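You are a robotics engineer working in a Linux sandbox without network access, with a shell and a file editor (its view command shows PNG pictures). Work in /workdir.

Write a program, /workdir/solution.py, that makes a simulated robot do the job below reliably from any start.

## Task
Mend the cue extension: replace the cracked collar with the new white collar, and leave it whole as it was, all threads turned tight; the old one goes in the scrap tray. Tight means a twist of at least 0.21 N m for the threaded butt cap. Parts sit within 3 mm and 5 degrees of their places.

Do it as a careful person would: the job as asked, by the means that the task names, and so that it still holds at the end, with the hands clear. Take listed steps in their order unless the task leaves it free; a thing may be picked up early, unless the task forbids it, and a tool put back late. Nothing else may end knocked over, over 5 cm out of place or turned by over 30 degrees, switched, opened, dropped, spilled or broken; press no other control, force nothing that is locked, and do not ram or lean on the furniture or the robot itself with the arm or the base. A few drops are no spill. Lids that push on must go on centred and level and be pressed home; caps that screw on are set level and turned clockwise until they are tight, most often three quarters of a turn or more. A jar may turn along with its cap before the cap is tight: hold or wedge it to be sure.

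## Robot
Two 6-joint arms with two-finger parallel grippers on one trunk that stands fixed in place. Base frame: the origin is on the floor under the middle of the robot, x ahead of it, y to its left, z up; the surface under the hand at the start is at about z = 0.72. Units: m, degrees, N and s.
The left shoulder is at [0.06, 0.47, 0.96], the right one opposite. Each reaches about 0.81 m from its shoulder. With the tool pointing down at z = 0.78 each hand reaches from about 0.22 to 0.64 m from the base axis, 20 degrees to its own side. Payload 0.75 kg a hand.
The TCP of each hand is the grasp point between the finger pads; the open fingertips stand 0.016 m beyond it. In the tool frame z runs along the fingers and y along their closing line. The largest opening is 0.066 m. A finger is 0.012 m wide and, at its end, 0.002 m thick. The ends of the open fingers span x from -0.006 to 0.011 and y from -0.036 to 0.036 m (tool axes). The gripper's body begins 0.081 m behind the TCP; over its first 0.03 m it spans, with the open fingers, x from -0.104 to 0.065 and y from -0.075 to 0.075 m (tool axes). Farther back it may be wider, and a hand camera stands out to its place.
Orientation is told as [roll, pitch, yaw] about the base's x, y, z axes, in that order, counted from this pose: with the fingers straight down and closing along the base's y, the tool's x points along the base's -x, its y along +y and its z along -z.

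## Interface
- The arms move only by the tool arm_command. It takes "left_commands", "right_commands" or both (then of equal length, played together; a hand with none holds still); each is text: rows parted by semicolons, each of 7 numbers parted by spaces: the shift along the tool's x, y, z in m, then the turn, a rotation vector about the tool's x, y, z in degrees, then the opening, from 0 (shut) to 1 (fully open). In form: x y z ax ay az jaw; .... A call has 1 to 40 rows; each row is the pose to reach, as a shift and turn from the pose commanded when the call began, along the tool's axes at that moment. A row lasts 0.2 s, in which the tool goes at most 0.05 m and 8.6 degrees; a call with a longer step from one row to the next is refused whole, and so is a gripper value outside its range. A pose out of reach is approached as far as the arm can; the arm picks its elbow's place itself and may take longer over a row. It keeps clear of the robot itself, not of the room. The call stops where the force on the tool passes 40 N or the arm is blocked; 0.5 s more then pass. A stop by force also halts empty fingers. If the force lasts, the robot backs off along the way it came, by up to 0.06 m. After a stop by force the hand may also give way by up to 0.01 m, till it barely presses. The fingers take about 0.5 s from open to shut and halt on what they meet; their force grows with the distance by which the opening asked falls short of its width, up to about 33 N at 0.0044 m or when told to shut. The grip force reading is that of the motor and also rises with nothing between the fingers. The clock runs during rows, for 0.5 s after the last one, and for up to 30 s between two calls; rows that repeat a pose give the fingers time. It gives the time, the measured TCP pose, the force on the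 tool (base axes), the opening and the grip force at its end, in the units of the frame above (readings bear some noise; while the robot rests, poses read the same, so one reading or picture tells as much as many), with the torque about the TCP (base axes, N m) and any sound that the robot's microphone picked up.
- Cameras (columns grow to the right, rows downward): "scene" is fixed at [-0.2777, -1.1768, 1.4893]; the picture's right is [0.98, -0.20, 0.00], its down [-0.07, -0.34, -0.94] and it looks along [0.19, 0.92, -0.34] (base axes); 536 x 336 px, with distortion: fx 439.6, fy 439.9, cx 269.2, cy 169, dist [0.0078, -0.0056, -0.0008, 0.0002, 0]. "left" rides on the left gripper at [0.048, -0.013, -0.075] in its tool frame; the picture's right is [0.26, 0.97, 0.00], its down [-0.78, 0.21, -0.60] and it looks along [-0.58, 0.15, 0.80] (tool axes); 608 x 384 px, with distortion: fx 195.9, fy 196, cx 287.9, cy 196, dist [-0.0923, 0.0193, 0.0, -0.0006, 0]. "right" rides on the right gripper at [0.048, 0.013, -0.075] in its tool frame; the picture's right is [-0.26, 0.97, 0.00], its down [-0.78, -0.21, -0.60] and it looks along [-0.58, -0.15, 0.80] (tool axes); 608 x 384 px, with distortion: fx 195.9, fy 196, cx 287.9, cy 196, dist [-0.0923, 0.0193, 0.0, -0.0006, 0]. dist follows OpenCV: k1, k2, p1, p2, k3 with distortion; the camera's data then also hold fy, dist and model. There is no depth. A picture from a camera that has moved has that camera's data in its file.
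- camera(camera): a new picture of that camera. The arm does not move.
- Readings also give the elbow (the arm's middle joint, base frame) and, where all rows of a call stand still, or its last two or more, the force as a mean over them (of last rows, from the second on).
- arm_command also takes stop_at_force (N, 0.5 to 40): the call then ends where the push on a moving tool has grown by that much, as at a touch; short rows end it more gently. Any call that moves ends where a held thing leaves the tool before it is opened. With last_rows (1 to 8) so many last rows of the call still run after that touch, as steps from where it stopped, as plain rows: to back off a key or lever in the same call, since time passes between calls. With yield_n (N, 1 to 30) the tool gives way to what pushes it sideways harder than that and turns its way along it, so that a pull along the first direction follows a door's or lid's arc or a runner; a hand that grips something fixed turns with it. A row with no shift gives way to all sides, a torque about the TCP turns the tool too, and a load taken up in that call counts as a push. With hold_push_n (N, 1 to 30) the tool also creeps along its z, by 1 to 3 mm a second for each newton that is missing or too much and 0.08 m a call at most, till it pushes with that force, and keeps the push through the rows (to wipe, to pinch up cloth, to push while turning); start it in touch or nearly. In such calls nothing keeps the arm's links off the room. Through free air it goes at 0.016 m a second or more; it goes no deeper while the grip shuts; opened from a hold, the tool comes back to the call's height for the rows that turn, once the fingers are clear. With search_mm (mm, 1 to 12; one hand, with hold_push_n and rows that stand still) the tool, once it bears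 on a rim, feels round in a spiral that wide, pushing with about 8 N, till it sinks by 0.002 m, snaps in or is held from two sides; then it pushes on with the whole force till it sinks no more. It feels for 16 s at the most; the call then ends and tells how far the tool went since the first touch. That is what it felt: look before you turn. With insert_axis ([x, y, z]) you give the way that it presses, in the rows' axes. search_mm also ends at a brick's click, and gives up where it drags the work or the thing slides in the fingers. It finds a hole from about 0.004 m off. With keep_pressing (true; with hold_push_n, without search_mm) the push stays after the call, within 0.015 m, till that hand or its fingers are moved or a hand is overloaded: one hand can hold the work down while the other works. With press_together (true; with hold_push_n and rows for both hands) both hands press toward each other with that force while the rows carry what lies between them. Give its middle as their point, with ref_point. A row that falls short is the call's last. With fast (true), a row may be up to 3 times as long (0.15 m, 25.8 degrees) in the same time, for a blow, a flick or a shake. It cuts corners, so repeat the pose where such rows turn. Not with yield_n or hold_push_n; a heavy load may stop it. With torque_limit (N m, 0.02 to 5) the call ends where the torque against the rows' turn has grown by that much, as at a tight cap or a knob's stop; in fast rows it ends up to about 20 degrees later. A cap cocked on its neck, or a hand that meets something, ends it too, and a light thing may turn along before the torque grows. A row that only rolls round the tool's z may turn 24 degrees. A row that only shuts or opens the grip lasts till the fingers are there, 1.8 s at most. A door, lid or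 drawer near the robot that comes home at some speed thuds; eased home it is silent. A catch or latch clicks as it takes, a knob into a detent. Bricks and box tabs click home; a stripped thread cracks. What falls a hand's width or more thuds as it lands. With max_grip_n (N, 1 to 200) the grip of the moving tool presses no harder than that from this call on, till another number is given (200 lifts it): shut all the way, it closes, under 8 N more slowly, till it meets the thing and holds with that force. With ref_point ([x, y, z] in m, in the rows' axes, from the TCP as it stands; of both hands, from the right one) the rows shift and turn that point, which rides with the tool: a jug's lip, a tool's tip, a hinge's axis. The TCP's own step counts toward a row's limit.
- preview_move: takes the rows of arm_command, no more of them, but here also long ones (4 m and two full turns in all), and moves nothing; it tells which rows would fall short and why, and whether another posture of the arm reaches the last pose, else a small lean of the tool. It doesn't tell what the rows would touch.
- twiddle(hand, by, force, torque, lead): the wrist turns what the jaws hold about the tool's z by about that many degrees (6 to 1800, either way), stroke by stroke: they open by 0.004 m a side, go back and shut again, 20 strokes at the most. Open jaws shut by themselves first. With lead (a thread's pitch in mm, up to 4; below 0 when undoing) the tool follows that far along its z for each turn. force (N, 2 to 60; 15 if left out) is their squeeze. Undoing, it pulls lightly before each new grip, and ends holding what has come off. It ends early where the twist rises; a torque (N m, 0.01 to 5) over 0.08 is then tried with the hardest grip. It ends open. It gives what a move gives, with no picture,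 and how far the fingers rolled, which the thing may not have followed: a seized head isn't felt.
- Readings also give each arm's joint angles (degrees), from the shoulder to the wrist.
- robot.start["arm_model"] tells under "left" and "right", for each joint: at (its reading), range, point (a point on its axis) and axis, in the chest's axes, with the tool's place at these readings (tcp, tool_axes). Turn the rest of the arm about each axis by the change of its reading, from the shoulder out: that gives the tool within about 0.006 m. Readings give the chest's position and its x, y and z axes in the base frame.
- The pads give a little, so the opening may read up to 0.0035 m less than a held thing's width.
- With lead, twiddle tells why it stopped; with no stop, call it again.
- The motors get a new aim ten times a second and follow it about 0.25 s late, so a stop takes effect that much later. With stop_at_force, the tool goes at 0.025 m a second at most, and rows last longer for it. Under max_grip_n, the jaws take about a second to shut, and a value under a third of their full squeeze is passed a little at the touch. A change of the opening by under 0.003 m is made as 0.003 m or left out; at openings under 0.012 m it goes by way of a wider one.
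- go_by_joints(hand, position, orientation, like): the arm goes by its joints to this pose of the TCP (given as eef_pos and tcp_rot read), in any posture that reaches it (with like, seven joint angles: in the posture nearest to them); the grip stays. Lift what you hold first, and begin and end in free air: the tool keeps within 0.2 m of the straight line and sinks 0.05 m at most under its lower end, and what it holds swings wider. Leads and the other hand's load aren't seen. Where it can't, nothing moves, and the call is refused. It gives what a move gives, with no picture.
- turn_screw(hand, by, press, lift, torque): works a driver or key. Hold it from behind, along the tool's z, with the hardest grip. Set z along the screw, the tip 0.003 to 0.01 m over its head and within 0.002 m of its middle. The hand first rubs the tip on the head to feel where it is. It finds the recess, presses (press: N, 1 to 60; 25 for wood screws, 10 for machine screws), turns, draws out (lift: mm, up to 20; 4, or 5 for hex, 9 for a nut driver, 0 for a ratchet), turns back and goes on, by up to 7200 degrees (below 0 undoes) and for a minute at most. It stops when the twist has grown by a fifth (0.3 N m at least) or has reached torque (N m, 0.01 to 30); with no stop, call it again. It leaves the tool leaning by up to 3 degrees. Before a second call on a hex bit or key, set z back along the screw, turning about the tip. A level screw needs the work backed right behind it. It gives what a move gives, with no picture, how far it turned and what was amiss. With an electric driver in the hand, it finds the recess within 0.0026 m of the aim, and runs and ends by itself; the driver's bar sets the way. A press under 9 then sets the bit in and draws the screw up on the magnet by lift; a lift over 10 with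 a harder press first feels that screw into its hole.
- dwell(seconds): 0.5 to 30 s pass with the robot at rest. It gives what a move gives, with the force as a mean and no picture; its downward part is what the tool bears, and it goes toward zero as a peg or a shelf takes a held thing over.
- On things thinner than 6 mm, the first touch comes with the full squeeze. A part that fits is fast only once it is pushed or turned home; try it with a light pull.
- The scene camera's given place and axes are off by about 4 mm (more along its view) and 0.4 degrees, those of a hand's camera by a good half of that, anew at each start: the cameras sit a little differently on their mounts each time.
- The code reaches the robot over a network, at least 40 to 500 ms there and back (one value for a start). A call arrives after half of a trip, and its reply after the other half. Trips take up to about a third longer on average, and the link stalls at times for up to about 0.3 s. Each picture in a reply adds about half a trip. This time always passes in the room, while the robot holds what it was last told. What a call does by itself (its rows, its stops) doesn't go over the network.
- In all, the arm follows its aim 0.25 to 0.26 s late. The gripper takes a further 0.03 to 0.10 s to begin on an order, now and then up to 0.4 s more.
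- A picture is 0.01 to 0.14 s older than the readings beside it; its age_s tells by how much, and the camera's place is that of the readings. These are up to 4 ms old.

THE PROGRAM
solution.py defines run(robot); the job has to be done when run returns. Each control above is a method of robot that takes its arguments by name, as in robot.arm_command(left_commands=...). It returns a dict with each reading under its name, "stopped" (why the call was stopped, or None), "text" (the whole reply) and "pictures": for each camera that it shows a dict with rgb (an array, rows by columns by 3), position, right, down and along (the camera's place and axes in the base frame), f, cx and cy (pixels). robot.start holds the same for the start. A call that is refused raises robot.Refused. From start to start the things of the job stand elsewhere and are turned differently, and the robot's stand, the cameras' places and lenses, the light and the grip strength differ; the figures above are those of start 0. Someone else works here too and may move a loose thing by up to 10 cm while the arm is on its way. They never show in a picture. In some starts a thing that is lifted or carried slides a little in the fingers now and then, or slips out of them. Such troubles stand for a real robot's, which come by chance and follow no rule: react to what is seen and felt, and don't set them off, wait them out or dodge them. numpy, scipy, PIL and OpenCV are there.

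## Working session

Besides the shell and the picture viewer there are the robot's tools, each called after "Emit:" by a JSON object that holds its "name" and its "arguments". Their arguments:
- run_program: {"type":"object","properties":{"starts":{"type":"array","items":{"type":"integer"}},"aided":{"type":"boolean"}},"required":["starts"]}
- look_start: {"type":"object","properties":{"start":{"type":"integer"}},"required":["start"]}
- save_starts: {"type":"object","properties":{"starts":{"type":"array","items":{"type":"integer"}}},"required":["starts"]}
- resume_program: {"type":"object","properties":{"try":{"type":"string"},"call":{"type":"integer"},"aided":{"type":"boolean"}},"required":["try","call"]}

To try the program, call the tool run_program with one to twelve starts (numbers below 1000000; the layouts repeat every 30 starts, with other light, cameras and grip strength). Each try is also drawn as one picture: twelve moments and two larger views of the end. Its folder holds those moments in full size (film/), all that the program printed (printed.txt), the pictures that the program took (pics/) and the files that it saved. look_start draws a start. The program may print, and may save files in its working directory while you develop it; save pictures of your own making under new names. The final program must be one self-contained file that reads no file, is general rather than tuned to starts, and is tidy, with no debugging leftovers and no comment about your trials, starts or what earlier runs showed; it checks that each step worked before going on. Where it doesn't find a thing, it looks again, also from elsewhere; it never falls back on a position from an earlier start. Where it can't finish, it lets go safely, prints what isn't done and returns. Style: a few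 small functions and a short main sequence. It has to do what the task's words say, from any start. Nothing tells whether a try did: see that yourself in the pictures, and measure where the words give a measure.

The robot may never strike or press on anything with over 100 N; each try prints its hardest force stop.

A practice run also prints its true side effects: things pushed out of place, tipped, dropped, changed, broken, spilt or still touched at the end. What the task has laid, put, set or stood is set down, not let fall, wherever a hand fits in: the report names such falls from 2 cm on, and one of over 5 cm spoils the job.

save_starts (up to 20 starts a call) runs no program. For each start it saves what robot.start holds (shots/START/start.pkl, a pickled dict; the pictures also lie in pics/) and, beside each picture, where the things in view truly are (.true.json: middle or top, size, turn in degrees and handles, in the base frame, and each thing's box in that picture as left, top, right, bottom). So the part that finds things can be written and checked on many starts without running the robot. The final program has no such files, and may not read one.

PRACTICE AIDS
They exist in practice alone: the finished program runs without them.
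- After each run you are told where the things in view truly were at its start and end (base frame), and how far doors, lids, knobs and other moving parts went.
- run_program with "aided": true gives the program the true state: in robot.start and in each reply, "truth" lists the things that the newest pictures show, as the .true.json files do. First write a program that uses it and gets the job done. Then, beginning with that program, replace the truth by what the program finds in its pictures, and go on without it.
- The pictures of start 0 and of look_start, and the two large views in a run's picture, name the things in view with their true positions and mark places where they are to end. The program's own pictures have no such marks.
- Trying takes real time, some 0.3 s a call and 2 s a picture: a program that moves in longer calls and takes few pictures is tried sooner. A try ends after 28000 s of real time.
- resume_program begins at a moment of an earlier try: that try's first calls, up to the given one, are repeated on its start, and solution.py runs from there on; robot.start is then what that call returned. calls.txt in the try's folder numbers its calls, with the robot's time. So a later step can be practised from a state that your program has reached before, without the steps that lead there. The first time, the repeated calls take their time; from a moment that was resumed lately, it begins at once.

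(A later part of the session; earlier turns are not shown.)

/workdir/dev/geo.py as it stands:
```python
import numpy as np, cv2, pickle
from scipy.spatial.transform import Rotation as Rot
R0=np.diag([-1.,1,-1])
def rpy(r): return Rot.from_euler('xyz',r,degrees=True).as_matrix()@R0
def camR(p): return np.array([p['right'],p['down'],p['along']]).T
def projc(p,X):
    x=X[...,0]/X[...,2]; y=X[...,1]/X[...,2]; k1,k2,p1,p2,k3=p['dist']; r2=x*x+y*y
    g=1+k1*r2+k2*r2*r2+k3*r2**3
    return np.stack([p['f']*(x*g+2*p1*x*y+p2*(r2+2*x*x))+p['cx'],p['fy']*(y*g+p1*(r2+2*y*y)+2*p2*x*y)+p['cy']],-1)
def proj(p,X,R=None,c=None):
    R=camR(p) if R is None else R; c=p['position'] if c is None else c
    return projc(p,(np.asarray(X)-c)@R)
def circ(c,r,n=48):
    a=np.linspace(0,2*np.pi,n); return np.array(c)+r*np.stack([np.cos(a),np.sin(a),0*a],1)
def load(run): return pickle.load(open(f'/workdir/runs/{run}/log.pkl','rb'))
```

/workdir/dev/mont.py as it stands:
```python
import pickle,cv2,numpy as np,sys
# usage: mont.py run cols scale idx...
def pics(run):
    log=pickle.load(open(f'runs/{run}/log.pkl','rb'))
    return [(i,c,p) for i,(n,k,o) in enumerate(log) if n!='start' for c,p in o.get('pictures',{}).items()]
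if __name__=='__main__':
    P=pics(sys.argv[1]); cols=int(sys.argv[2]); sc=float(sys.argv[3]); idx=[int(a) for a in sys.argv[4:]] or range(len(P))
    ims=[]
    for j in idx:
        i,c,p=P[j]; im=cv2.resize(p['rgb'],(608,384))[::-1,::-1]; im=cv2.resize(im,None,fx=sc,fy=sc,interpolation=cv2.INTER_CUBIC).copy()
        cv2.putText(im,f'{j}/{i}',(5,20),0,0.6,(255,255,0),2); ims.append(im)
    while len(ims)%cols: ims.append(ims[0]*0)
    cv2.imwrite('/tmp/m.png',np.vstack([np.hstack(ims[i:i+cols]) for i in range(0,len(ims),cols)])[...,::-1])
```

View /tmp/m.png

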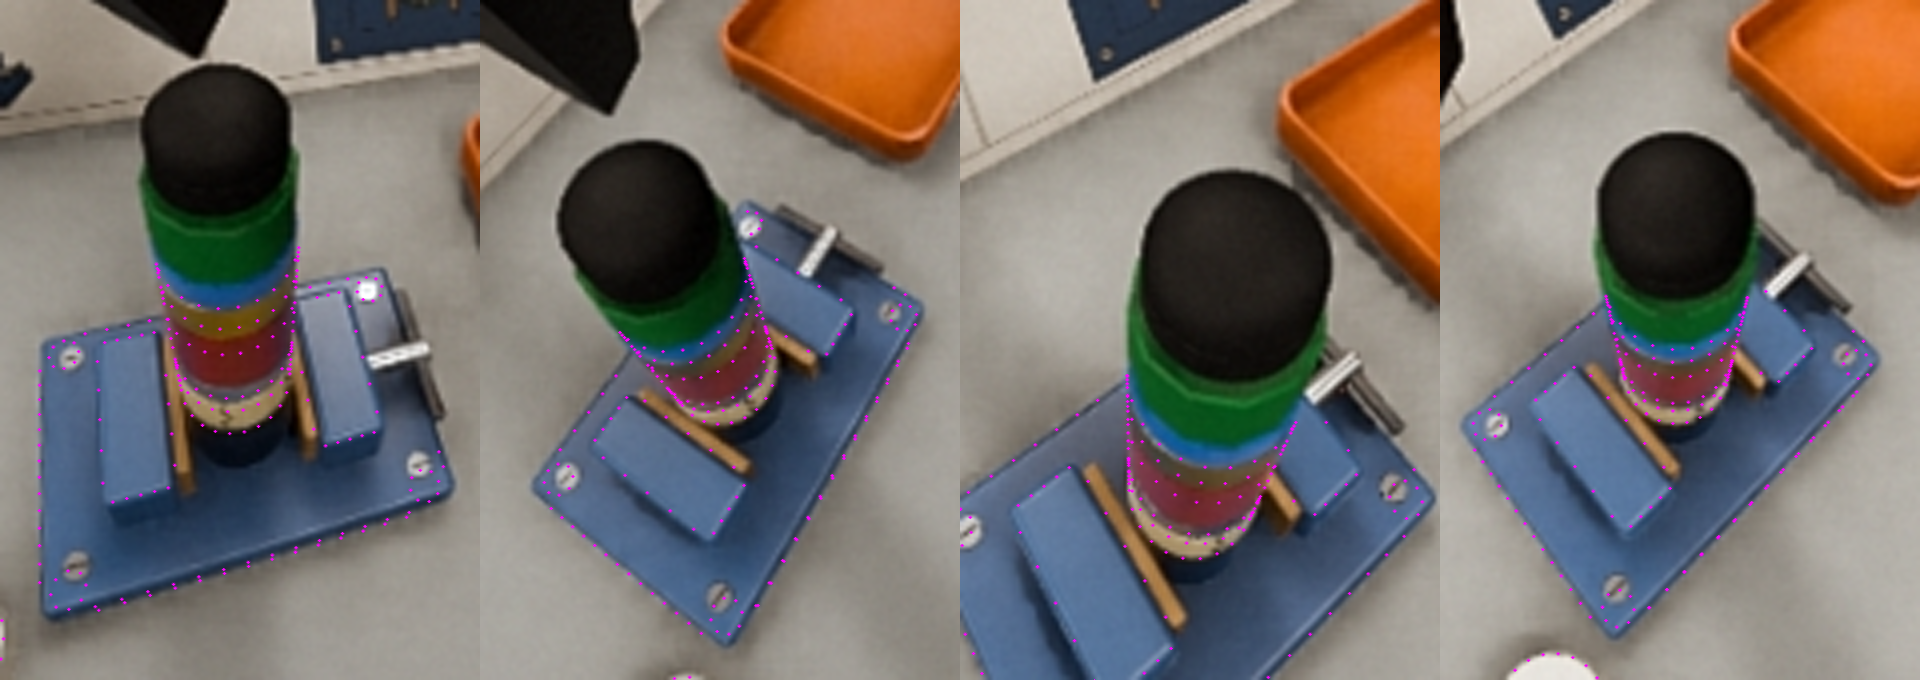

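```bash
cd /workdir; cat > /tmp/a.py <<'E'
import sys; sys.path.insert(0,'dev')
from mont import *
from geo import *
P=pics('004_start26')
im=P[0][2]['rgb'][::-1,::-1]
def at(X,Y): 
    x=int(210+(X-640)/5); y=int(200+Y/5); c=im[y-1:y+1,x-1:x+1].reshape(-1,3).mean(0); return c.astype(int), cv2.cvtColor((c/255).astype('f4')[None,None],cv2.COLOR_RGB2HSV)[0,0].round(2)
for n,a in dict(table=(700,300),base=(950,630),baseside=(950,688),jaw=(810,500),green=(920,300),blue=(920,352),brass=(920,390),red=(920,440),cream=(900,500),black=(920,150),butt=(940,545),tray=(1270,200),pad=(868,500)).items(): print(n,*at(*a))
print(im[200+130:200+145,210+62])
for s in range(0,30,2):
    st=pickle.load(open(f'shots/{s}/start.pkl','rb'))
    for c in ('left','right'):
        p=st['pictures'][c]; u=proj(p,[[.28,y,.72] for y in (.0,.05,.1)]).astype(int); 
        print(s,c,np.median([p['rgb'][max(v,0),min(x,607)] for x,v in u],0),end=' | ')
    print()
E
python3 /tmp/a.py
```

```text
table [153 149 141] [40.    0.08  0.6 ]
base [36 58 84] [212.78   0.57   0.33]
baseside [37 52 74] [214.86   0.5    0.29]
jaw [ 91 114 146] [214.84   0.37   0.57]
green [ 3 68 20] [135.29   0.95   0.27]
blue [ 13  73 122] [206.9    0.89   0.48]
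brass [100  73   8] [42.32  0.92  0.39]
red [98 29 22] [5.72 0.77 0.39]
cream [157 134  93] [38.2   0.41  0.62]
black [32 28 24] [29.03  0.24  0.13]
butt [ 8 13 23] [2.1774e+02 6.6000e-01 9.0000e-02]
tray [181  83   9] [25.81  0.95  0.71]
pad [137 101  62] [31.39  0.55  0.54]
[[ 47  68  96]
 [ 53  73 101]
 [ 56  76 104]
 [ 59  80 108]
 [ 73  93 121]
 [ 56  76 104]
 [ 37  55  80]
 [ 39  50  66]
 [ 66  68  74]
 [ 92  90  87]
 [ 98  93  87]
 [104  98  90]
 [106 101  92]
 [113 108 100]
 [117 113 104]]
0 left [158. 147. 136.] | 0 right [195. 173. 157.] | 
2 left [143. 136. 126.] | 2 right [163. 157. 144.] | 
4 left [169. 154. 144.] | 4 right [170. 157. 154.] | 
6 left [128. 123. 117.] | 6 right [179. 172. 164.] | 
8 left [183. 152. 135.] | 8 right [181. 176. 172.] | 
10 left [213. 203. 188.] | 10 right [185. 185. 177.] | 
12 left [164. 155. 143.] | 12 right [189. 190. 185.] | 
14 left [195. 190. 184.] | 14 right [201. 199. 192.] | 
16 left [169. 160. 157.] | 16 right [208. 201. 197.] | 
18 left [157. 152. 149.] | 18 right [148. 146. 144.] | 
20 left [180. 173. 166.] | 20 right [172. 174. 174.] | 
22 left [190. 182. 175.] | 22 right [191. 188. 184.] | 
24 left [173. 166. 160.] | 24 right [190. 187. 181.] | 
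26 left [162. 160. 153.] | 26 right [188. 183. 174.] | 
28 left [169. 152. 140.] | 28 right [163. 151. 144.] | 
```

```bash
cd /workdir; cat > dev/vfit.py <<'E'
import sys; sys.path.insert(0,'/workdir/dev')
from geo import *
from scipy.optimize import least_squares
from scipy.ndimage import map_coordinates, gaussian_filter1d
np.set_printoptions(precision=2,suppress=True,linewidth=200)
BLUE,GREEN,RED,BRASS,BLACK,WHITE=range(6)
def classes(img):
    h,s,v=cv2.split(cv2.cvtColor(img,cv2.COLOR_RGB2HSV))
    return np.stack([(h>190)&(h<250)&(s>.22)&(v>.15),(h>100)&(h<170)&(s>.35)&(v>.12),((h<16)|(h>320))&(s>.3)&(v>.2),(h>28)&(h<60)&(s>.5)&(v>.25),(v<.35)&(s<.5),(v>1.1)&(s<.2)],-1).astype('f4')
def balance(rgb):
    im=rgb.astype('f4'); a=im[:150].reshape(-1,3); m=a.mean(1); ok=(m>100)&(np.ptp(a,axis=1)<.3*m)
    return im/np.median(a[ok],0)
def box_edges(lo,hi,eye,n=8):
    lo,hi=np.array(lo,float),np.array(hi,float); out=[]
    for a in range(2):
        b,c=[k for k in range(3) if k!=a]
        for sb in (0,1):
            for sc in (0,1):
                X=np.zeros((n,3)); X[:,a]=lo[a]+(hi[a]-lo[a])*np.linspace(.08,.92,n); X[:,b]=(lo,hi)[sb][b]; X[:,c]=(lo,hi)[sc][c]
                fb=(eye[b]-X[0,b])*(2*sb-1)>0; fc=(eye[c]-X[0,c])*(2*sc-1)>0
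                T=np.zeros((n,3)); T[:,a]=1; N=np.zeros((n,3)); N[:,b]=2*sb-1; N[:,c]=2*sc-1
                out.append((X,T,N,np.full(n,fb!=fc),np.full(n,BLUE)))
    return out
def circle(c,r,z,eye,cls,kind,n=24):
    a=np.arange(n)*2*np.pi/n; u=np.stack([np.cos(a),np.sin(a),0*a],1); t=np.stack([-np.sin(a),np.cos(a),0*a],1)
    d=eye[:2]-c; front=u[:,:2]@d>r+3; up=u*0+[0,0,1]
    N,V={'out':(u,front|True),'in':(-u,front|True),'far':(u,~front),'below':(-up,front),'above':(up,front)}[kind]
    return [(u*r+[*c,z],t,N,V,np.full(n,cls))]
def sides(c,r,z0,z1,eye,cls,n=4):
    d=eye[:2]-c; D=np.linalg.norm(d); out=[]
    for s in (-1,1):
        b=np.arctan2(d[1],d[0])+s*np.arccos(min(r/D,1)); z=np.linspace(z0+.25*(z1-z0),z1-.25*(z1-z0),n); u=np.tile([np.cos(b),np.sin(b),0],(n,1))
        out.append((u*r+np.stack([c[0]+0*z,c[1]+0*z,z],1),np.tile([0,0,1.],(n,1)),u,np.full(n,D>r*1.3),np.full(n,cls)))
    return out
def hit_box(X,eye,lo,hi):
    d=eye-X; a=(np.array(lo)-X)/d; b=(np.array(hi)-X)/d
    t0=np.minimum(a,b).max(1); t1=np.maximum(a,b).min(1)
    return (t1>np.maximum(t0,0.008))&(t0<1)
def hit_cyl(X,eye,c,r,z0,z1):
    d=eye-X; ta=(z0-X[:,2])/d[:,2]; tb=(z1-X[:,2])/d[:,2]; t0=np.maximum(np.minimum(ta,tb),.004); t1=np.minimum(np.maximum(ta,tb),1)
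    q=X[:,:2]-c; t=np.clip(-(q*d[:,:2]).sum(1)/(d[:,:2]**2).sum(1),t0,t1)
    return (t1>t0)&(np.linalg.norm(q+t[:,None]*d[:,:2],axis=1)<r)
def measure(img,cl,u,n,cls,rng):
    s=np.arange(-rng-2,rng+2.01,.5); t=np.stack([-n[:,1],n[:,0]],1)
    prof=0; r=np.arange(len(u))
    for k in (-1,1,0):
        P=(u[:,None]+s[None,:,None]*n[:,None]+k*.7*t[:,None]).astype('f4')
        prof=prof+cv2.remap(img,P[...,0],P[...,1],cv2.INTER_CUBIC)/3
    c=map_coordinates(cl,[P[...,1],P[...,0],np.broadcast_to(cls[:,None],P.shape[:2])],order=1)
    gate=np.clip(c[:,1:-7]-c[:,7:-1],0,1)
    g=np.linalg.norm(gaussian_filter1d(prof,1.0,axis=1,order=1),axis=2)*2
    peak=(g[:,4:-4]>=g[:,3:-5])&(g[:,4:-4]>=g[:,5:-3])
    sc=g[:,4:-4]*gate*peak; i=sc.argmax(1)+4; a,b,c=g[r,i-1],g[r,i],g[r,i+1]
    return s[i]+.25*(a-c)/np.minimum(a-2*b+c,-1e-6),np.clip(sc.max(1)/.08,0,1)**2
NAMES='sx sy sr H Hs bx by r rb wr wh zb rg'.split()
def model(q,eye,white):
    sx,sy,sr,H,Hs,bx,by,r,rb,wr,wh,zb,rg=q; E=[]; O=np.zeros(2)
    E+=box_edges([-bx,-by,.5],[bx,by,H],eye,14)
    for s in (1,-1):
        for t in (1,-1): E+=circle(np.array([s*sx,t*sy]),sr,Hs,eye,BLUE,'in',8)
    for a,b,c in [(73,101,RED),(101,115,BRASS),(115,125,BLUE)]: E+=sides(O,r,a,b,eye,c)+circle(O,r,a,eye,c,'below')
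    E+=sides(O,rg,125,145,eye,GREEN)+circle(O,rg,125,eye,GREEN,'below')
    E+=circle(O,rb,zb,eye,BLACK,'far')
    E+=circle(white,wr,18,eye,WHITE,'far')+circle(white,wh,18,eye,WHITE,'in',10)
    return [np.concatenate(a) for a in zip(*E)]
def visible(q,X,eye):
    O=np.zeros(2)
    h=hit_box(X,eye,[-24,15,0],[24,40,42])|hit_box(X,eye,[-24,-40,0],[24,-15,42])
    far=np.linalg.norm(X[:,:2],axis=1)>17
    h|=hit_cyl(X,eye,O,18,0,165)&far
    h|=hit_box(X,eye,[-26,-68,20],[26,-55,38])|hit_box(X,eye,[-6,-68,20],[6,-35,38])
    return ~h
def campose(p,d,S):
    return Rot.from_rotvec(d[:3]/57.3).as_matrix()@camR(p),(p['position']-S)*1000+d[3:]
if __name__=='__main__':
    from mont import pics
    P=[p for _,_,p in pics('004_start26')[:54]]; S=np.array([.415,.06,.72]); white=np.array([-43.,83])
    q=np.array([32,52,4,12,12,40,60,15.2,13.7,15.2,5.,160,15.5]); D=np.tile([-1.,-1.2,-.5,-1,-2.5,0.],(len(P),1))
    imgs=[balance(p['rgb']) for p in P]; cl=[classes(i) for i in imgs]
    for it,rng in enumerate([8,8,6,4,4,3,3,2,2,2,2,2]):
        A=np.diag(np.full(len(q),1e-3)); b=np.zeros(len(q)); back=[]; allr=[]
        for k,p in enumerate(P):
            def f(q,d):
                R,c=campose(p,d,S); return proj(p,model(q,c,white)[0],R,c)
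            R,c=campose(p,D[k],S); X,T,N,V,C=model(q,c,white); u=proj(p,X,R,c); t=proj(p,X+T*.1,R,c)-u; t/=np.linalg.norm(t,axis=1)[:,None]; n=np.stack([-t[:,1],t[:,0]],1)
            n*=np.sign(((proj(p,X+N*.1,R,c)-u)*n).sum(1))[:,None]
            V&=visible(q,X,c)&(u[:,1]>5)&(u[:,1]<175)
            m,w=measure(imgs[k],cl[k],u,n,C,rng); w=w*V/(1+(m/(rng/4))**2); allr+=list(m[w>.05])
            Jq=np.stack([((f(q+e*.01,D[k])-u)*n).sum(1)/.01 for e in np.eye(len(q))],1); Jd=np.stack([((f(q,D[k]+e*.01)-u)*n).sum(1)/.01 for e in np.eye(6)],1)
            pr=np.diag([1,1,1,.1,.1,.1])*(1 if it<3 else .03)
            Hd=Jd.T@(w[:,None]*Jd)+pr; Hq=Jd.T@(w[:,None]*Jq); gd=Jd.T@(w*m)+pr@(np.median(D,0)-D[k]); Hi=np.linalg.inv(Hd)
            A+=Jq.T@(w[:,None]*Jq)-Hq.T@Hi@Hq; b+=Jq.T@(w*m)-Hq.T@Hi@gd; back.append((Hi,gd,Hq))
        dq=np.linalg.solve(A,b)*(it>1); q=q+dq
        for k,(Hi,gd,Hq) in enumerate(back): D[k]+=Hi@(gd-Hq@dq)
        if it%3==2: print(np.median(np.abs(allr)),len(allr),q)
    print(NAMES); print(np.median(D,0),D.std(0)); pickle.dump((q,D),open('/tmp/vfit.pkl','wb')); print(D[:14])
    ims=[]
    for k in (0,5,12,20):
        p=P[k]; R,c=campose(p,D[k],S); X,T,N,V,C=model(q,c,white); V&=visible(q,X,c); u=proj(p,X[V],R,c)
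        o=proj(p,[0,0,60],R,c).astype(int); x0=o[0]-60; y0=max(o[1]-80,0)
        im=cv2.resize(p['rgb'][y0:y0+170,x0:x0+120],None,fx=4,fy=4,interpolation=cv2.INTER_CUBIC)
        for a in (u-[x0,y0]+.5)*4-.5: cv2.circle(im,tuple(np.round(a*16).astype(int).tolist()),16,(255,0,255),-1,cv2.LINE_AA,4)
        ims.append(im[::-1,::-1])
    cv2.imwrite('/tmp/m.png',np.hstack(ims)[...,::-1])
E
time python3 dev/vfit.py
```

```text
0.4696919796988368 6676 [ 29.91  50.08   3.04   9.13  12.    39.71  59.91  15.82  13.65  15.81   5.16 159.26  15.62]
0.15037333965301514 6531 [ 29.89  49.88   3.45   8.34  11.7   39.84  59.9   15.87  13.61  15.78   5.16 159.05  15.6 ]
0.14126037061214447 6487 [ 29.89  49.88   3.45   8.26  11.62  39.87  59.91  15.84  13.62  15.77   5.16 159.01  15.59]
0.13941825926303864 6489 [ 29.89  49.88   3.45   8.25  11.61  39.87  59.91  15.82  13.62  15.77   5.16 159.    15.59]
['sx', 'sy', 'sr', 'H', 'Hs', 'bx', 'by', 'r', 'rb', 'wr', 'wh', 'zb', 'rg']
[-1.13 -1.4  -0.42 -2.88 -1.55 -1.41] [0.17 0.22 0.11 1.26 0.59 0.89]
[[-1.25 -1.1  -0.57 -2.69 -0.99 -1.32]
 [-1.18 -1.11 -0.49 -2.88 -0.98 -1.44]
 [-1.19 -1.14 -0.56 -2.89 -1.06 -1.32]
 [-1.2  -1.16 -0.56 -2.88 -0.96 -1.22]
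 [-1.26 -1.25 -0.52 -3.73 -0.66 -1.78]
 [-1.41 -1.27 -0.37 -1.37 -1.15 -2.24]
 [-1.07 -1.29 -0.34 -3.28 -1.32 -2.37]
 [-1.   -1.18 -0.43 -5.26 -2.57 -1.51]
 [-1.1  -1.73 -0.35 -1.13 -2.18 -1.15]
 [-1.01 -1.57 -0.42 -2.93 -1.16 -2.44]
 [-1.01 -1.58 -0.32 -2.73 -1.05 -2.06]
 [-1.02 -1.52 -0.41 -2.23 -1.19 -2.26]
 [-0.98 -1.53 -0.4  -2.55 -1.02 -2.02]
 [-0.9  -1.11 -0.45 -3.12 -2.1  -0.86]]
real	0m10.867s
user	0m10.497s
sys	0m0.577s
```

View /tmp/m.png

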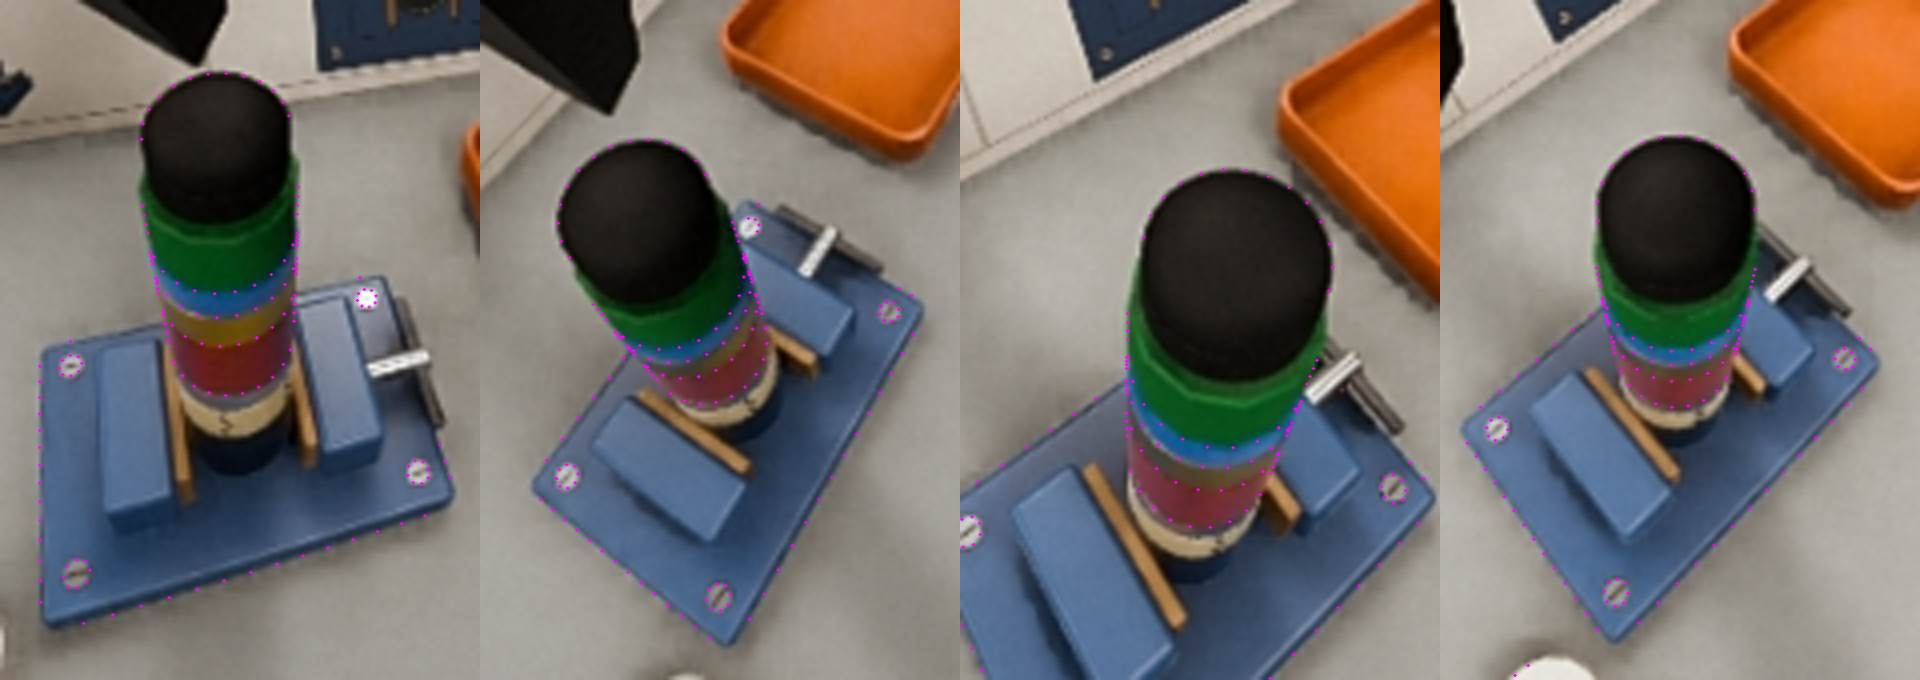

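```bash
cd /workdir; cat > /tmp/a.py <<'E'
import sys; sys.path.insert(0,'dev')
from mont import *
from geo import *
P=pics('004_start26')
Rc=np.array([[0.2555,0.9668,0],[-0.7754,0.2049,-0.5973],[-0.5775,0.1526,0.802]]).T; c=np.array([.048,-.013,-.075])
ims=[]
for j,w in ((22,.066),(56,.033),(58,0)):
    p=P[j][2]; x0,y0,S=205,120,4
    im=(255*(cv2.resize(p['rgb'][y0:y0+120,x0:x0+165],None,fx=S,fy=S,interpolation=cv2.INTER_CUBIC)/255.)**.5).astype('u1')
    for s in (-1,1):
        for X in [(-.006,s*w/2,.016),(.006,s*w/2,.016),(0,s*w/2,0)]:
            a=(proj(p,X,Rc,c)-[x0,y0]+.5)*S-.5; cv2.circle(im,tuple(np.round(a).astype(int).tolist()),3,(255,0,255),-1)
    ims.append(im)
cv2.imwrite('/tmp/m.png',np.hstack(ims)[...,::-1])
for h in ('left','right'):
    A=[];B=[]
    for s in range(30):
        st=pickle.load(open(f'shots/{s}/start.pkl','rb')); p=st['pictures'][h]; Rt=rpy(st[h+'_tcp_rot'])
        A.append(Rt.T@(p['position']-st[h+'_eef_pos'])); B.append(Rt.T@camR(p))
    print(np.mean(A,0).round(5),np.std(A,0).round(5),np.mean(B,0).T.round(4).tolist(),np.std(B,0).max())
E
python3 /tmp/a.py
```

```text
[ 0.04763 -0.01262 -0.07548] [0.00038 0.00032 0.00013] [[0.256, 0.9667, 0.0002], [-0.7757, 0.2055, -0.5967], [-0.5769, 0.1526, 0.8024]] 0.0010430104614171278
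[ 0.04755  0.01243 -0.07456] [0.00067 0.00068 0.00021] [[-0.256, 0.9667, 0.0001], [-0.7757, -0.2053, -0.5967], [-0.5768, -0.1528, 0.8025]] 0.0011722193344345978
```

View /tmp/m.png

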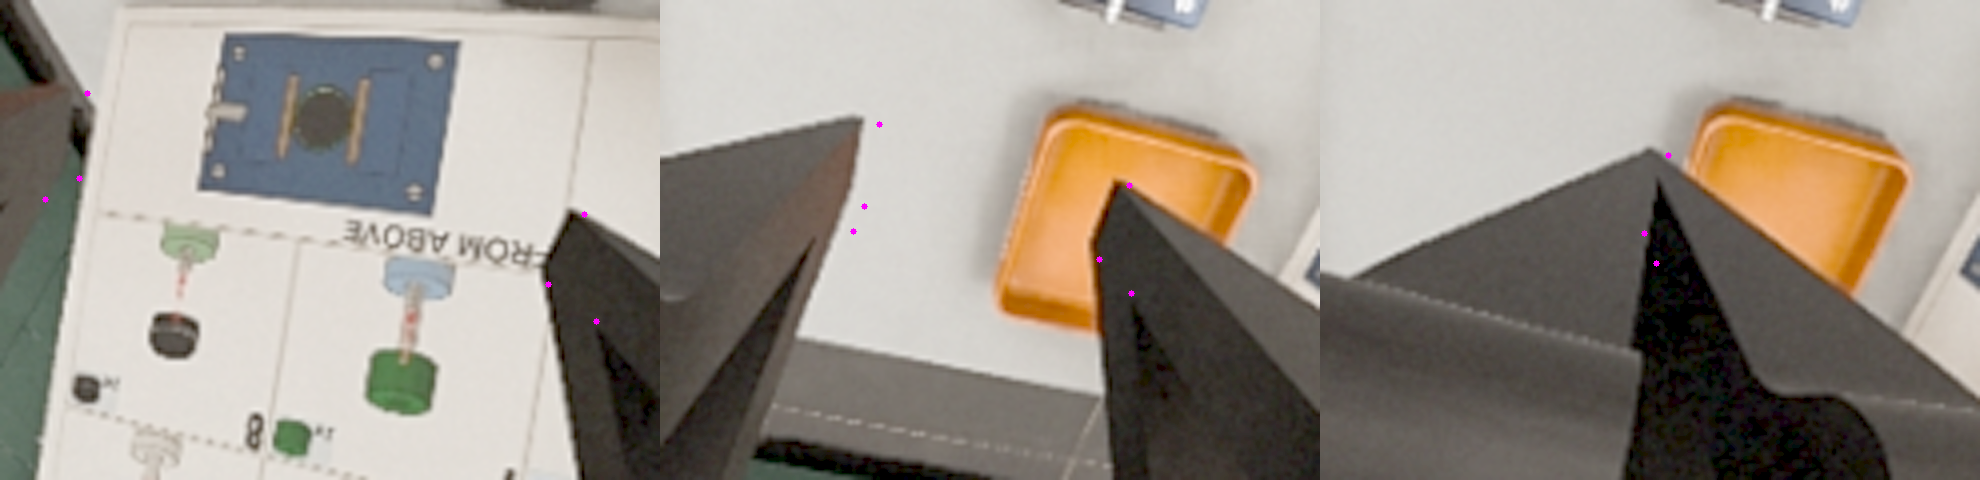

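```bash
cd /workdir; cat > dev/ffit.py <<'E'
import sys; sys.path.insert(0,'/workdir/dev')
from vfit import *
from mont import pics
def mount(h):
    s=1 if h=='left' else -1
    R=np.array([[.256*s,.9667,0],[-.7757,.2054*s,-.5967],[-.5768,.1527*s,.8024]]).T
    U,_,V=np.linalg.svd(R); return U@V,np.array([48,-12.7*s,-75.2])
def fmodel(q,w):
    xa,ya,da,ea,xb,yb,db,eb,zt=q; E=[]
    for s in (1,-1):
        f=np.linspace(.1,1,8)[:,None]
        A=np.array([xa,ya,zt]); dA=np.array([da,ea,-20]); B=np.array([xb,yb,zt]); dB=np.array([db,eb,-20])
        for X,T,N in [(A+f*dA,dA,[1,0,0]),(B+f*dB,dB,[-1,-1,0]),(np.array([xb,yb,zt])+np.linspace(.2,.8,4)[:,None]*[xa-xb,0,0],[1,0,0],[0,-1,1])]:
            m=np.array([1,s,1]); E.append(((X+[0,w/2,0])*m,np.tile(T,(len(X),1))*m,np.tile(N,(len(X),1))*m))
    return [np.concatenate(a).astype(float) for a in zip(*E)]
data=[(h,66,[pickle.load(open(f'/workdir/shots/{s}/start.pkl','rb'))['pictures'][h]]) for s in range(30) for h in ('left','right')]
q=np.array([6,.5,5,5,-6,0,-4,0,16.]); D=np.zeros((len(data),3))
imgs=[balance(d[2][0]['rgb']) for d in data]; cl=[(i.mean(2,keepdims=True)<.3).astype('f4') for i in imgs]
for it,rng in enumerate([12,12,10,8,6,4,3,2,2,2]):
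    A=np.diag(np.full(len(q),1e-2)); A[-1,-1]=1e6; b=np.zeros(len(q)); back=[]; allr=[]
    for k,(h,w0,(p,)) in enumerate(data):
        R,c0=mount(h)
        f=lambda q,d: proj(p,fmodel(q,w0)[0],R,c0+d)
        c=c0+D[k]; X,T,N=fmodel(q,w0); u=proj(p,X,R,c); t=proj(p,X+T*.01,R,c)-u; t/=np.linalg.norm(t,axis=1)[:,None]; n=np.stack([-t[:,1],t[:,0]],1)
        n*=np.sign(((proj(p,X+N*.1,R,c)-u)*n).sum(1))[:,None]
        m,w=measure(imgs[k],cl[k],u,n,np.zeros(len(u),int),rng); w=w/(1+(m/(rng/4))**2); allr.append(np.where(w>.05,m,np.nan))
        Jq=np.stack([((f(q+e*.01,D[k])-u)*n).sum(1)/.01 for e in np.eye(len(q))],1); Jd=np.stack([((f(q,D[k]+e*.01)-u)*n).sum(1)/.01 for e in np.eye(3)],1)
        pr=np.eye(3)*.05
        Hd=Jd.T@(w[:,None]*Jd)+pr; Hq=Jd.T@(w[:,None]*Jq); gd=Jd.T@(w*m)-pr@D[k]; Hi=np.linalg.inv(Hd)
        A+=Jq.T@(w[:,None]*Jq)-Hq.T@Hi@Hq; b+=Jq.T@(w*m)-Hq.T@Hi@gd; back.append((Hi,gd,Hq))
    dq=np.linalg.solve(A,b); q=q+dq
    for k,(Hi,gd,Hq) in enumerate(back): D[k]+=Hi@(gd-Hq@dq)
print(np.nanmedian(np.abs(allr)),q); print(np.nanmedian(allr[::2],0)); print(np.isfinite(allr[::2]).mean(0))
print(D[::2].mean(0),D[::2].std(0),D[1::2].mean(0),D[1::2].std(0),np.abs(D).max(0),D[52])
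log=load('004_start26'); A=[]
for i,(n,k,o) in enumerate(log[:100]):
    if n=='camera':
        r=log[i-1][2]; p=o['pictures']['left']; Rt=rpy(r['left_tcp_rot']); A.append([*(Rt.T@(p['position']-r['left_eef_pos'])*1000),*Rot.from_matrix(Rt.T@camR(p)@mount('left')[0].T).as_rotvec(degrees=True)])
print(np.mean(A,0),np.std(A,0))
E
python3 dev/ffit.py
```

```text
0.10276571661233902 [ 8.63  2.66  4.08  8.47 -0.9  -0.15 -7.33  2.05 16.  ]
[-0.09 -0.03  0.   -0.    0.02 -0.01 -0.01  0.   -0.    0.04  0.   -0.02 -0.03 -0.05 -0.03 -0.07  0.01  0.01  0.01  0.03  0.    0.04 -0.06 -0.01  0.01 -0.   -0.03  0.04 -0.03 -0.03 -0.01  0.04  0.
  0.    0.06  0.05  0.02 -0.05 -0.07 -0.04]
[0.93 0.87 0.8  0.8  0.77 0.83 0.87 0.93 0.93 0.93 0.93 0.9  0.93 0.93 0.97 0.97 0.83 0.83 0.87 1.   0.87 0.8  0.8  0.97 0.97 0.9  0.9  0.93 0.97 0.93 0.93 1.   0.97 0.93 0.93 0.9  0.97 0.97 0.93
 0.97]
[0.54 0.42 0.1 ] [1.38 1.74 2.57] [-0.54  0.16  0.15] [1.71 1.29 2.9 ] [3.94 4.31 8.68] [ 2.88  1.68 -0.24]
[ 47.76 -12.89 -75.38  -0.02  -0.05   0.02] [0.23 0.17 0.15 0.05 0.03 0.03]
```

```bash
cd /workdir; cat > dev/kin.py <<'E'
import numpy as np
from scipy.spatial.transform import Rotation as Rot
J=[0,1,3,4,5,6]
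class Kin:
    def __init__(s,start,h):
        m=start['arm_model'][h]; C=np.array(start['chest axes']).T; c=np.array(start['chest position'])
        s.at=np.array(m['at'])[J]; s.pt=np.array(m['point'])[J]@C.T+c; s.ax=np.array(m['axis'])[J]@C.T; s.ax/=np.linalg.norm(s.ax,axis=1)[:,None]
        s.p=C@m['tcp']+c; s.R=Rot.from_matrix(C@np.array(m['tool_axes']).T).as_matrix()
    def fk(s,q):
        R=np.eye(3); t=np.zeros(3); A=[];P=[]
        for a,p,d in zip(s.ax,s.pt,np.radians(q-s.at)):
            A.append(R@a); P.append(R@p+t); r=Rot.from_rotvec(a*d).as_matrix(); t=t+R@(p-r@p); R=R@r
        p=R@s.p+t; A=np.array(A)
        return p,R@s.R,np.vstack([np.cross(A,p-np.array(P)).T,A.T])
    def ik(s,p,R,q):
        q=np.array(q,float)
        for _ in range(30):
            p0,R0,Jm=s.fk(q); e=np.r_[p-p0,Rot.from_matrix(R@R0.T).as_rotvec()]
            if np.abs(e).max()<1e-6: break
            q+=np.degrees(np.clip(np.linalg.solve(Jm.T@Jm+1e-6*np.eye(6),Jm.T@e),-.3,.3))
        return q
E
cat > /tmp/a.py <<'E'
import sys; sys.path.insert(0,'dev')
from geo import *; from kin import *
np.set_printoptions(precision=2,suppress=True,linewidth=200)
log=load('004_start26'); K=Kin(log[0][2],'left'); q,D=pickle.load(open('/tmp/vfit.pkl','rb'))
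A=[];b=[];k=0;Q=[];TAU=[]
for i,(n,_,o) in enumerate(log):
    if n=='camera' and k<54:
        r=log[i-1][2]; q=np.array(r['left_joint angles'])[J]; p,R,Jm=K.fk(q); pc=o['pictures']['left']['position']
        qc=K.ik(*r['cmd']['left'],q); tau=Jm.T@np.r_[r['left_ft_force'],r['left_wrist_torque']]
        if k<14: print(((p-r['left_eef_pos'])*1000),qc-q,tau)
        Q.append(qc-q);TAU.append(tau)
        Jc=np.vstack([Jm[3:],(Jm[:3]+np.cross(Jm[3:].T,pc-p).T)*1000/57.3])
        M=np.zeros((6,6)); M[:3,:3]=R; M[3:,3:]=R
        W=np.array([5,5,5,1,1,1])[:,None]
        A.append(W*np.hstack([Jc,M,np.eye(6)[:,3:]])); b.append(D[k]*W[:,0]); k+=1
A=np.vstack(A);b=np.concatenate(b)
pr=np.diag([.1]*6+[1]*3+[.05]*3+[.3]*3)
x=np.linalg.solve(A.T@A+pr**2,A.T@b); print(x); r=(A@x-b).reshape(-1,6)/W.T; print(r.std(0))
Q=np.array(Q);TAU=np.array(TAU)
for j in range(6): c=np.polyfit(TAU[:,j],Q[:,j],1); print(j,np.percentile(Q[:,j],[0,10,50,90,100]),np.percentile(TAU[:,j],[0,10,90,100]),c,np.std(np.polyval(c,TAU[:,j])-Q[:,j]), [round(np.corrcoef(TAU[:,j],r[:,m])[0,1],1) for m in range(6)])
E
python3 /tmp/a.py
```

```text
[-0.28 -0.34 -0.09] [ 0.11 -0.59 -0.26  0.02 -0.07 -0.22] [ 0.15 -1.44 -1.9  -0.03 -0.73 -0.01]
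[-0.48 -0.22 -0.36] [-0.17 -0.4  -0.92  0.03  0.2  -0.24] [-0.28  0.75  3.21 -0.14  2.05 -0.02]
[-0.26 -1.04  0.33] [-0.24 -1.04 -0.26  0.01  0.27 -0.25] [ 0.29  0.04 -0.97 -0.02 -0.91 -0.06]
[-0.2  -0.9   0.05] [-0.07 -1.84 -0.02 -0.05 -0.17 -0.02] [ 0.07 -0.34 -3.49 -0.05 -2.4  -0.03]
[ 0.03 -0.36  0.63] [-0.05 -0.42 -0.33  0.02 -0.12  0.18] [ 0.13  0.24  1.78 -0.08  1.28 -0.04]
[-0.17 -0.19 -0.41] [ 0.2  -0.13 -1.07 -0.01  0.23 -0.05] [-0.64  0.88  3.51 -0.33  2.72  0.03]
[-0.21 -0.63 -0.26] [-0.07 -0.12 -1.38 -0.09  0.42  0.37] [ 0.08  1.22  3.51 -0.07  2.77 -0.02]
[ 0.06 -0.54  0.66] [-0.25 -2.25  0.2  -0.06 -0.34  0.03] [ 0.09 -0.73 -4.4  -0.03 -3.61 -0.04]
[-0.78 -0.26 -0.58] [-0.17 -2.05 -0.19  0.1  -0.23 -0.29] [ 0.32  0.27 -3.58  0.04 -2.71 -0.02]
[-0.08 -0.43 -0.38] [-0.19 -0.33 -0.84  0.02  0.11  0.16] [ 0.56  0.44  2.19  0.05  1.58 -0.08]
[-0.32  0.03 -0.5 ] [-0.13 -0.61 -0.31  0.   -0.14  0.13] [-0.01 -1.41 -1.62 -0.1  -0.58 -0.07]
[-0.03  0.02 -0.57] [ 0.   -1.14  0.01 -0.05 -0.24 -0.06] [ 0.2  -0.94 -1.93 -0.01 -1.   -0.02]
[-0.05  0.04 -0.32] [ 0.18 -0.57 -0.76 -0.1   0.17  0.14] [-0.17  1.43  3.53 -0.08  2.14 -0.01]
[-0.36 -0.52  0.21] [ 0.2  -1.78  0.16 -0.5  -0.65  0.53] [-0.18  0.62 -2.32  0.06 -1.34  0.07]
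[ 0.17  0.04 -0.04 -0.04 -1.84 -0.3  -0.29  0.12 -0.02  1.79  1.04  0.54 -4.18  0.78 -0.2 ]
[0.1  0.1  0.12 0.44 0.31 0.33]
0 [-0.25 -0.19  0.06  0.22  0.33] [-0.78 -0.49  0.34  0.65] [-0.28  0.03] 0.1472849693558328 [np.float64(0.1), np.float64(0.0), np.float64(-0.1), np.float64(0.0), np.float64(-0.1), np.float64(0.1)]
1 [-2.27 -1.99 -0.72 -0.13  0.2 ] [-1.44 -0.71  1.57  2.75] [ 0.26 -1.16] 0.7234170624296674 [np.float64(-0.2), np.float64(0.1), np.float64(-0.2), np.float64(0.1), np.float64(0.3), np.float64(0.2)]
2 [-1.79 -1.16 -0.35  0.06  0.25] [-4.46 -3.33  3.77  4.3 ] [-0.14 -0.48] 0.23146892101642066 [np.float64(0.3), np.float64(0.1), np.float64(-0.4), np.float64(-0.0), np.float64(-0.0), np.float64(0.2)]
3 [-0.82 -0.47 -0.03  0.1   0.24] [-0.33 -0.14  0.14  0.24] [-0.1 -0.1] 0.23001183284600935 [np.float64(0.1), np.float64(-0.0), np.float64(-0.1), np.float64(0.1), np.float64(-0.0), np.float64(-0.0)]
4 [-0.71 -0.43 -0.06  0.46  0.81] [-3.61 -2.43  2.76  3.42] [ 0.11 -0.04] 0.24383930371354068 [np.float64(0.4), np.float64(0.1), np.float64(-0.4), np.float64(-0.0), np.float64(-0.0), np.float64(0.2)]
5 [-0.58 -0.28 -0.    0.52  0.93] [-0.08 -0.05  0.06  0.1 ] [-0.01  0.05] 0.32037475347524497 [np.float64(0.0), np.float64(-0.0), np.float64(-0.1), np.float64(0.1), np.float64(0.1), np.float64(-0.0)]
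```

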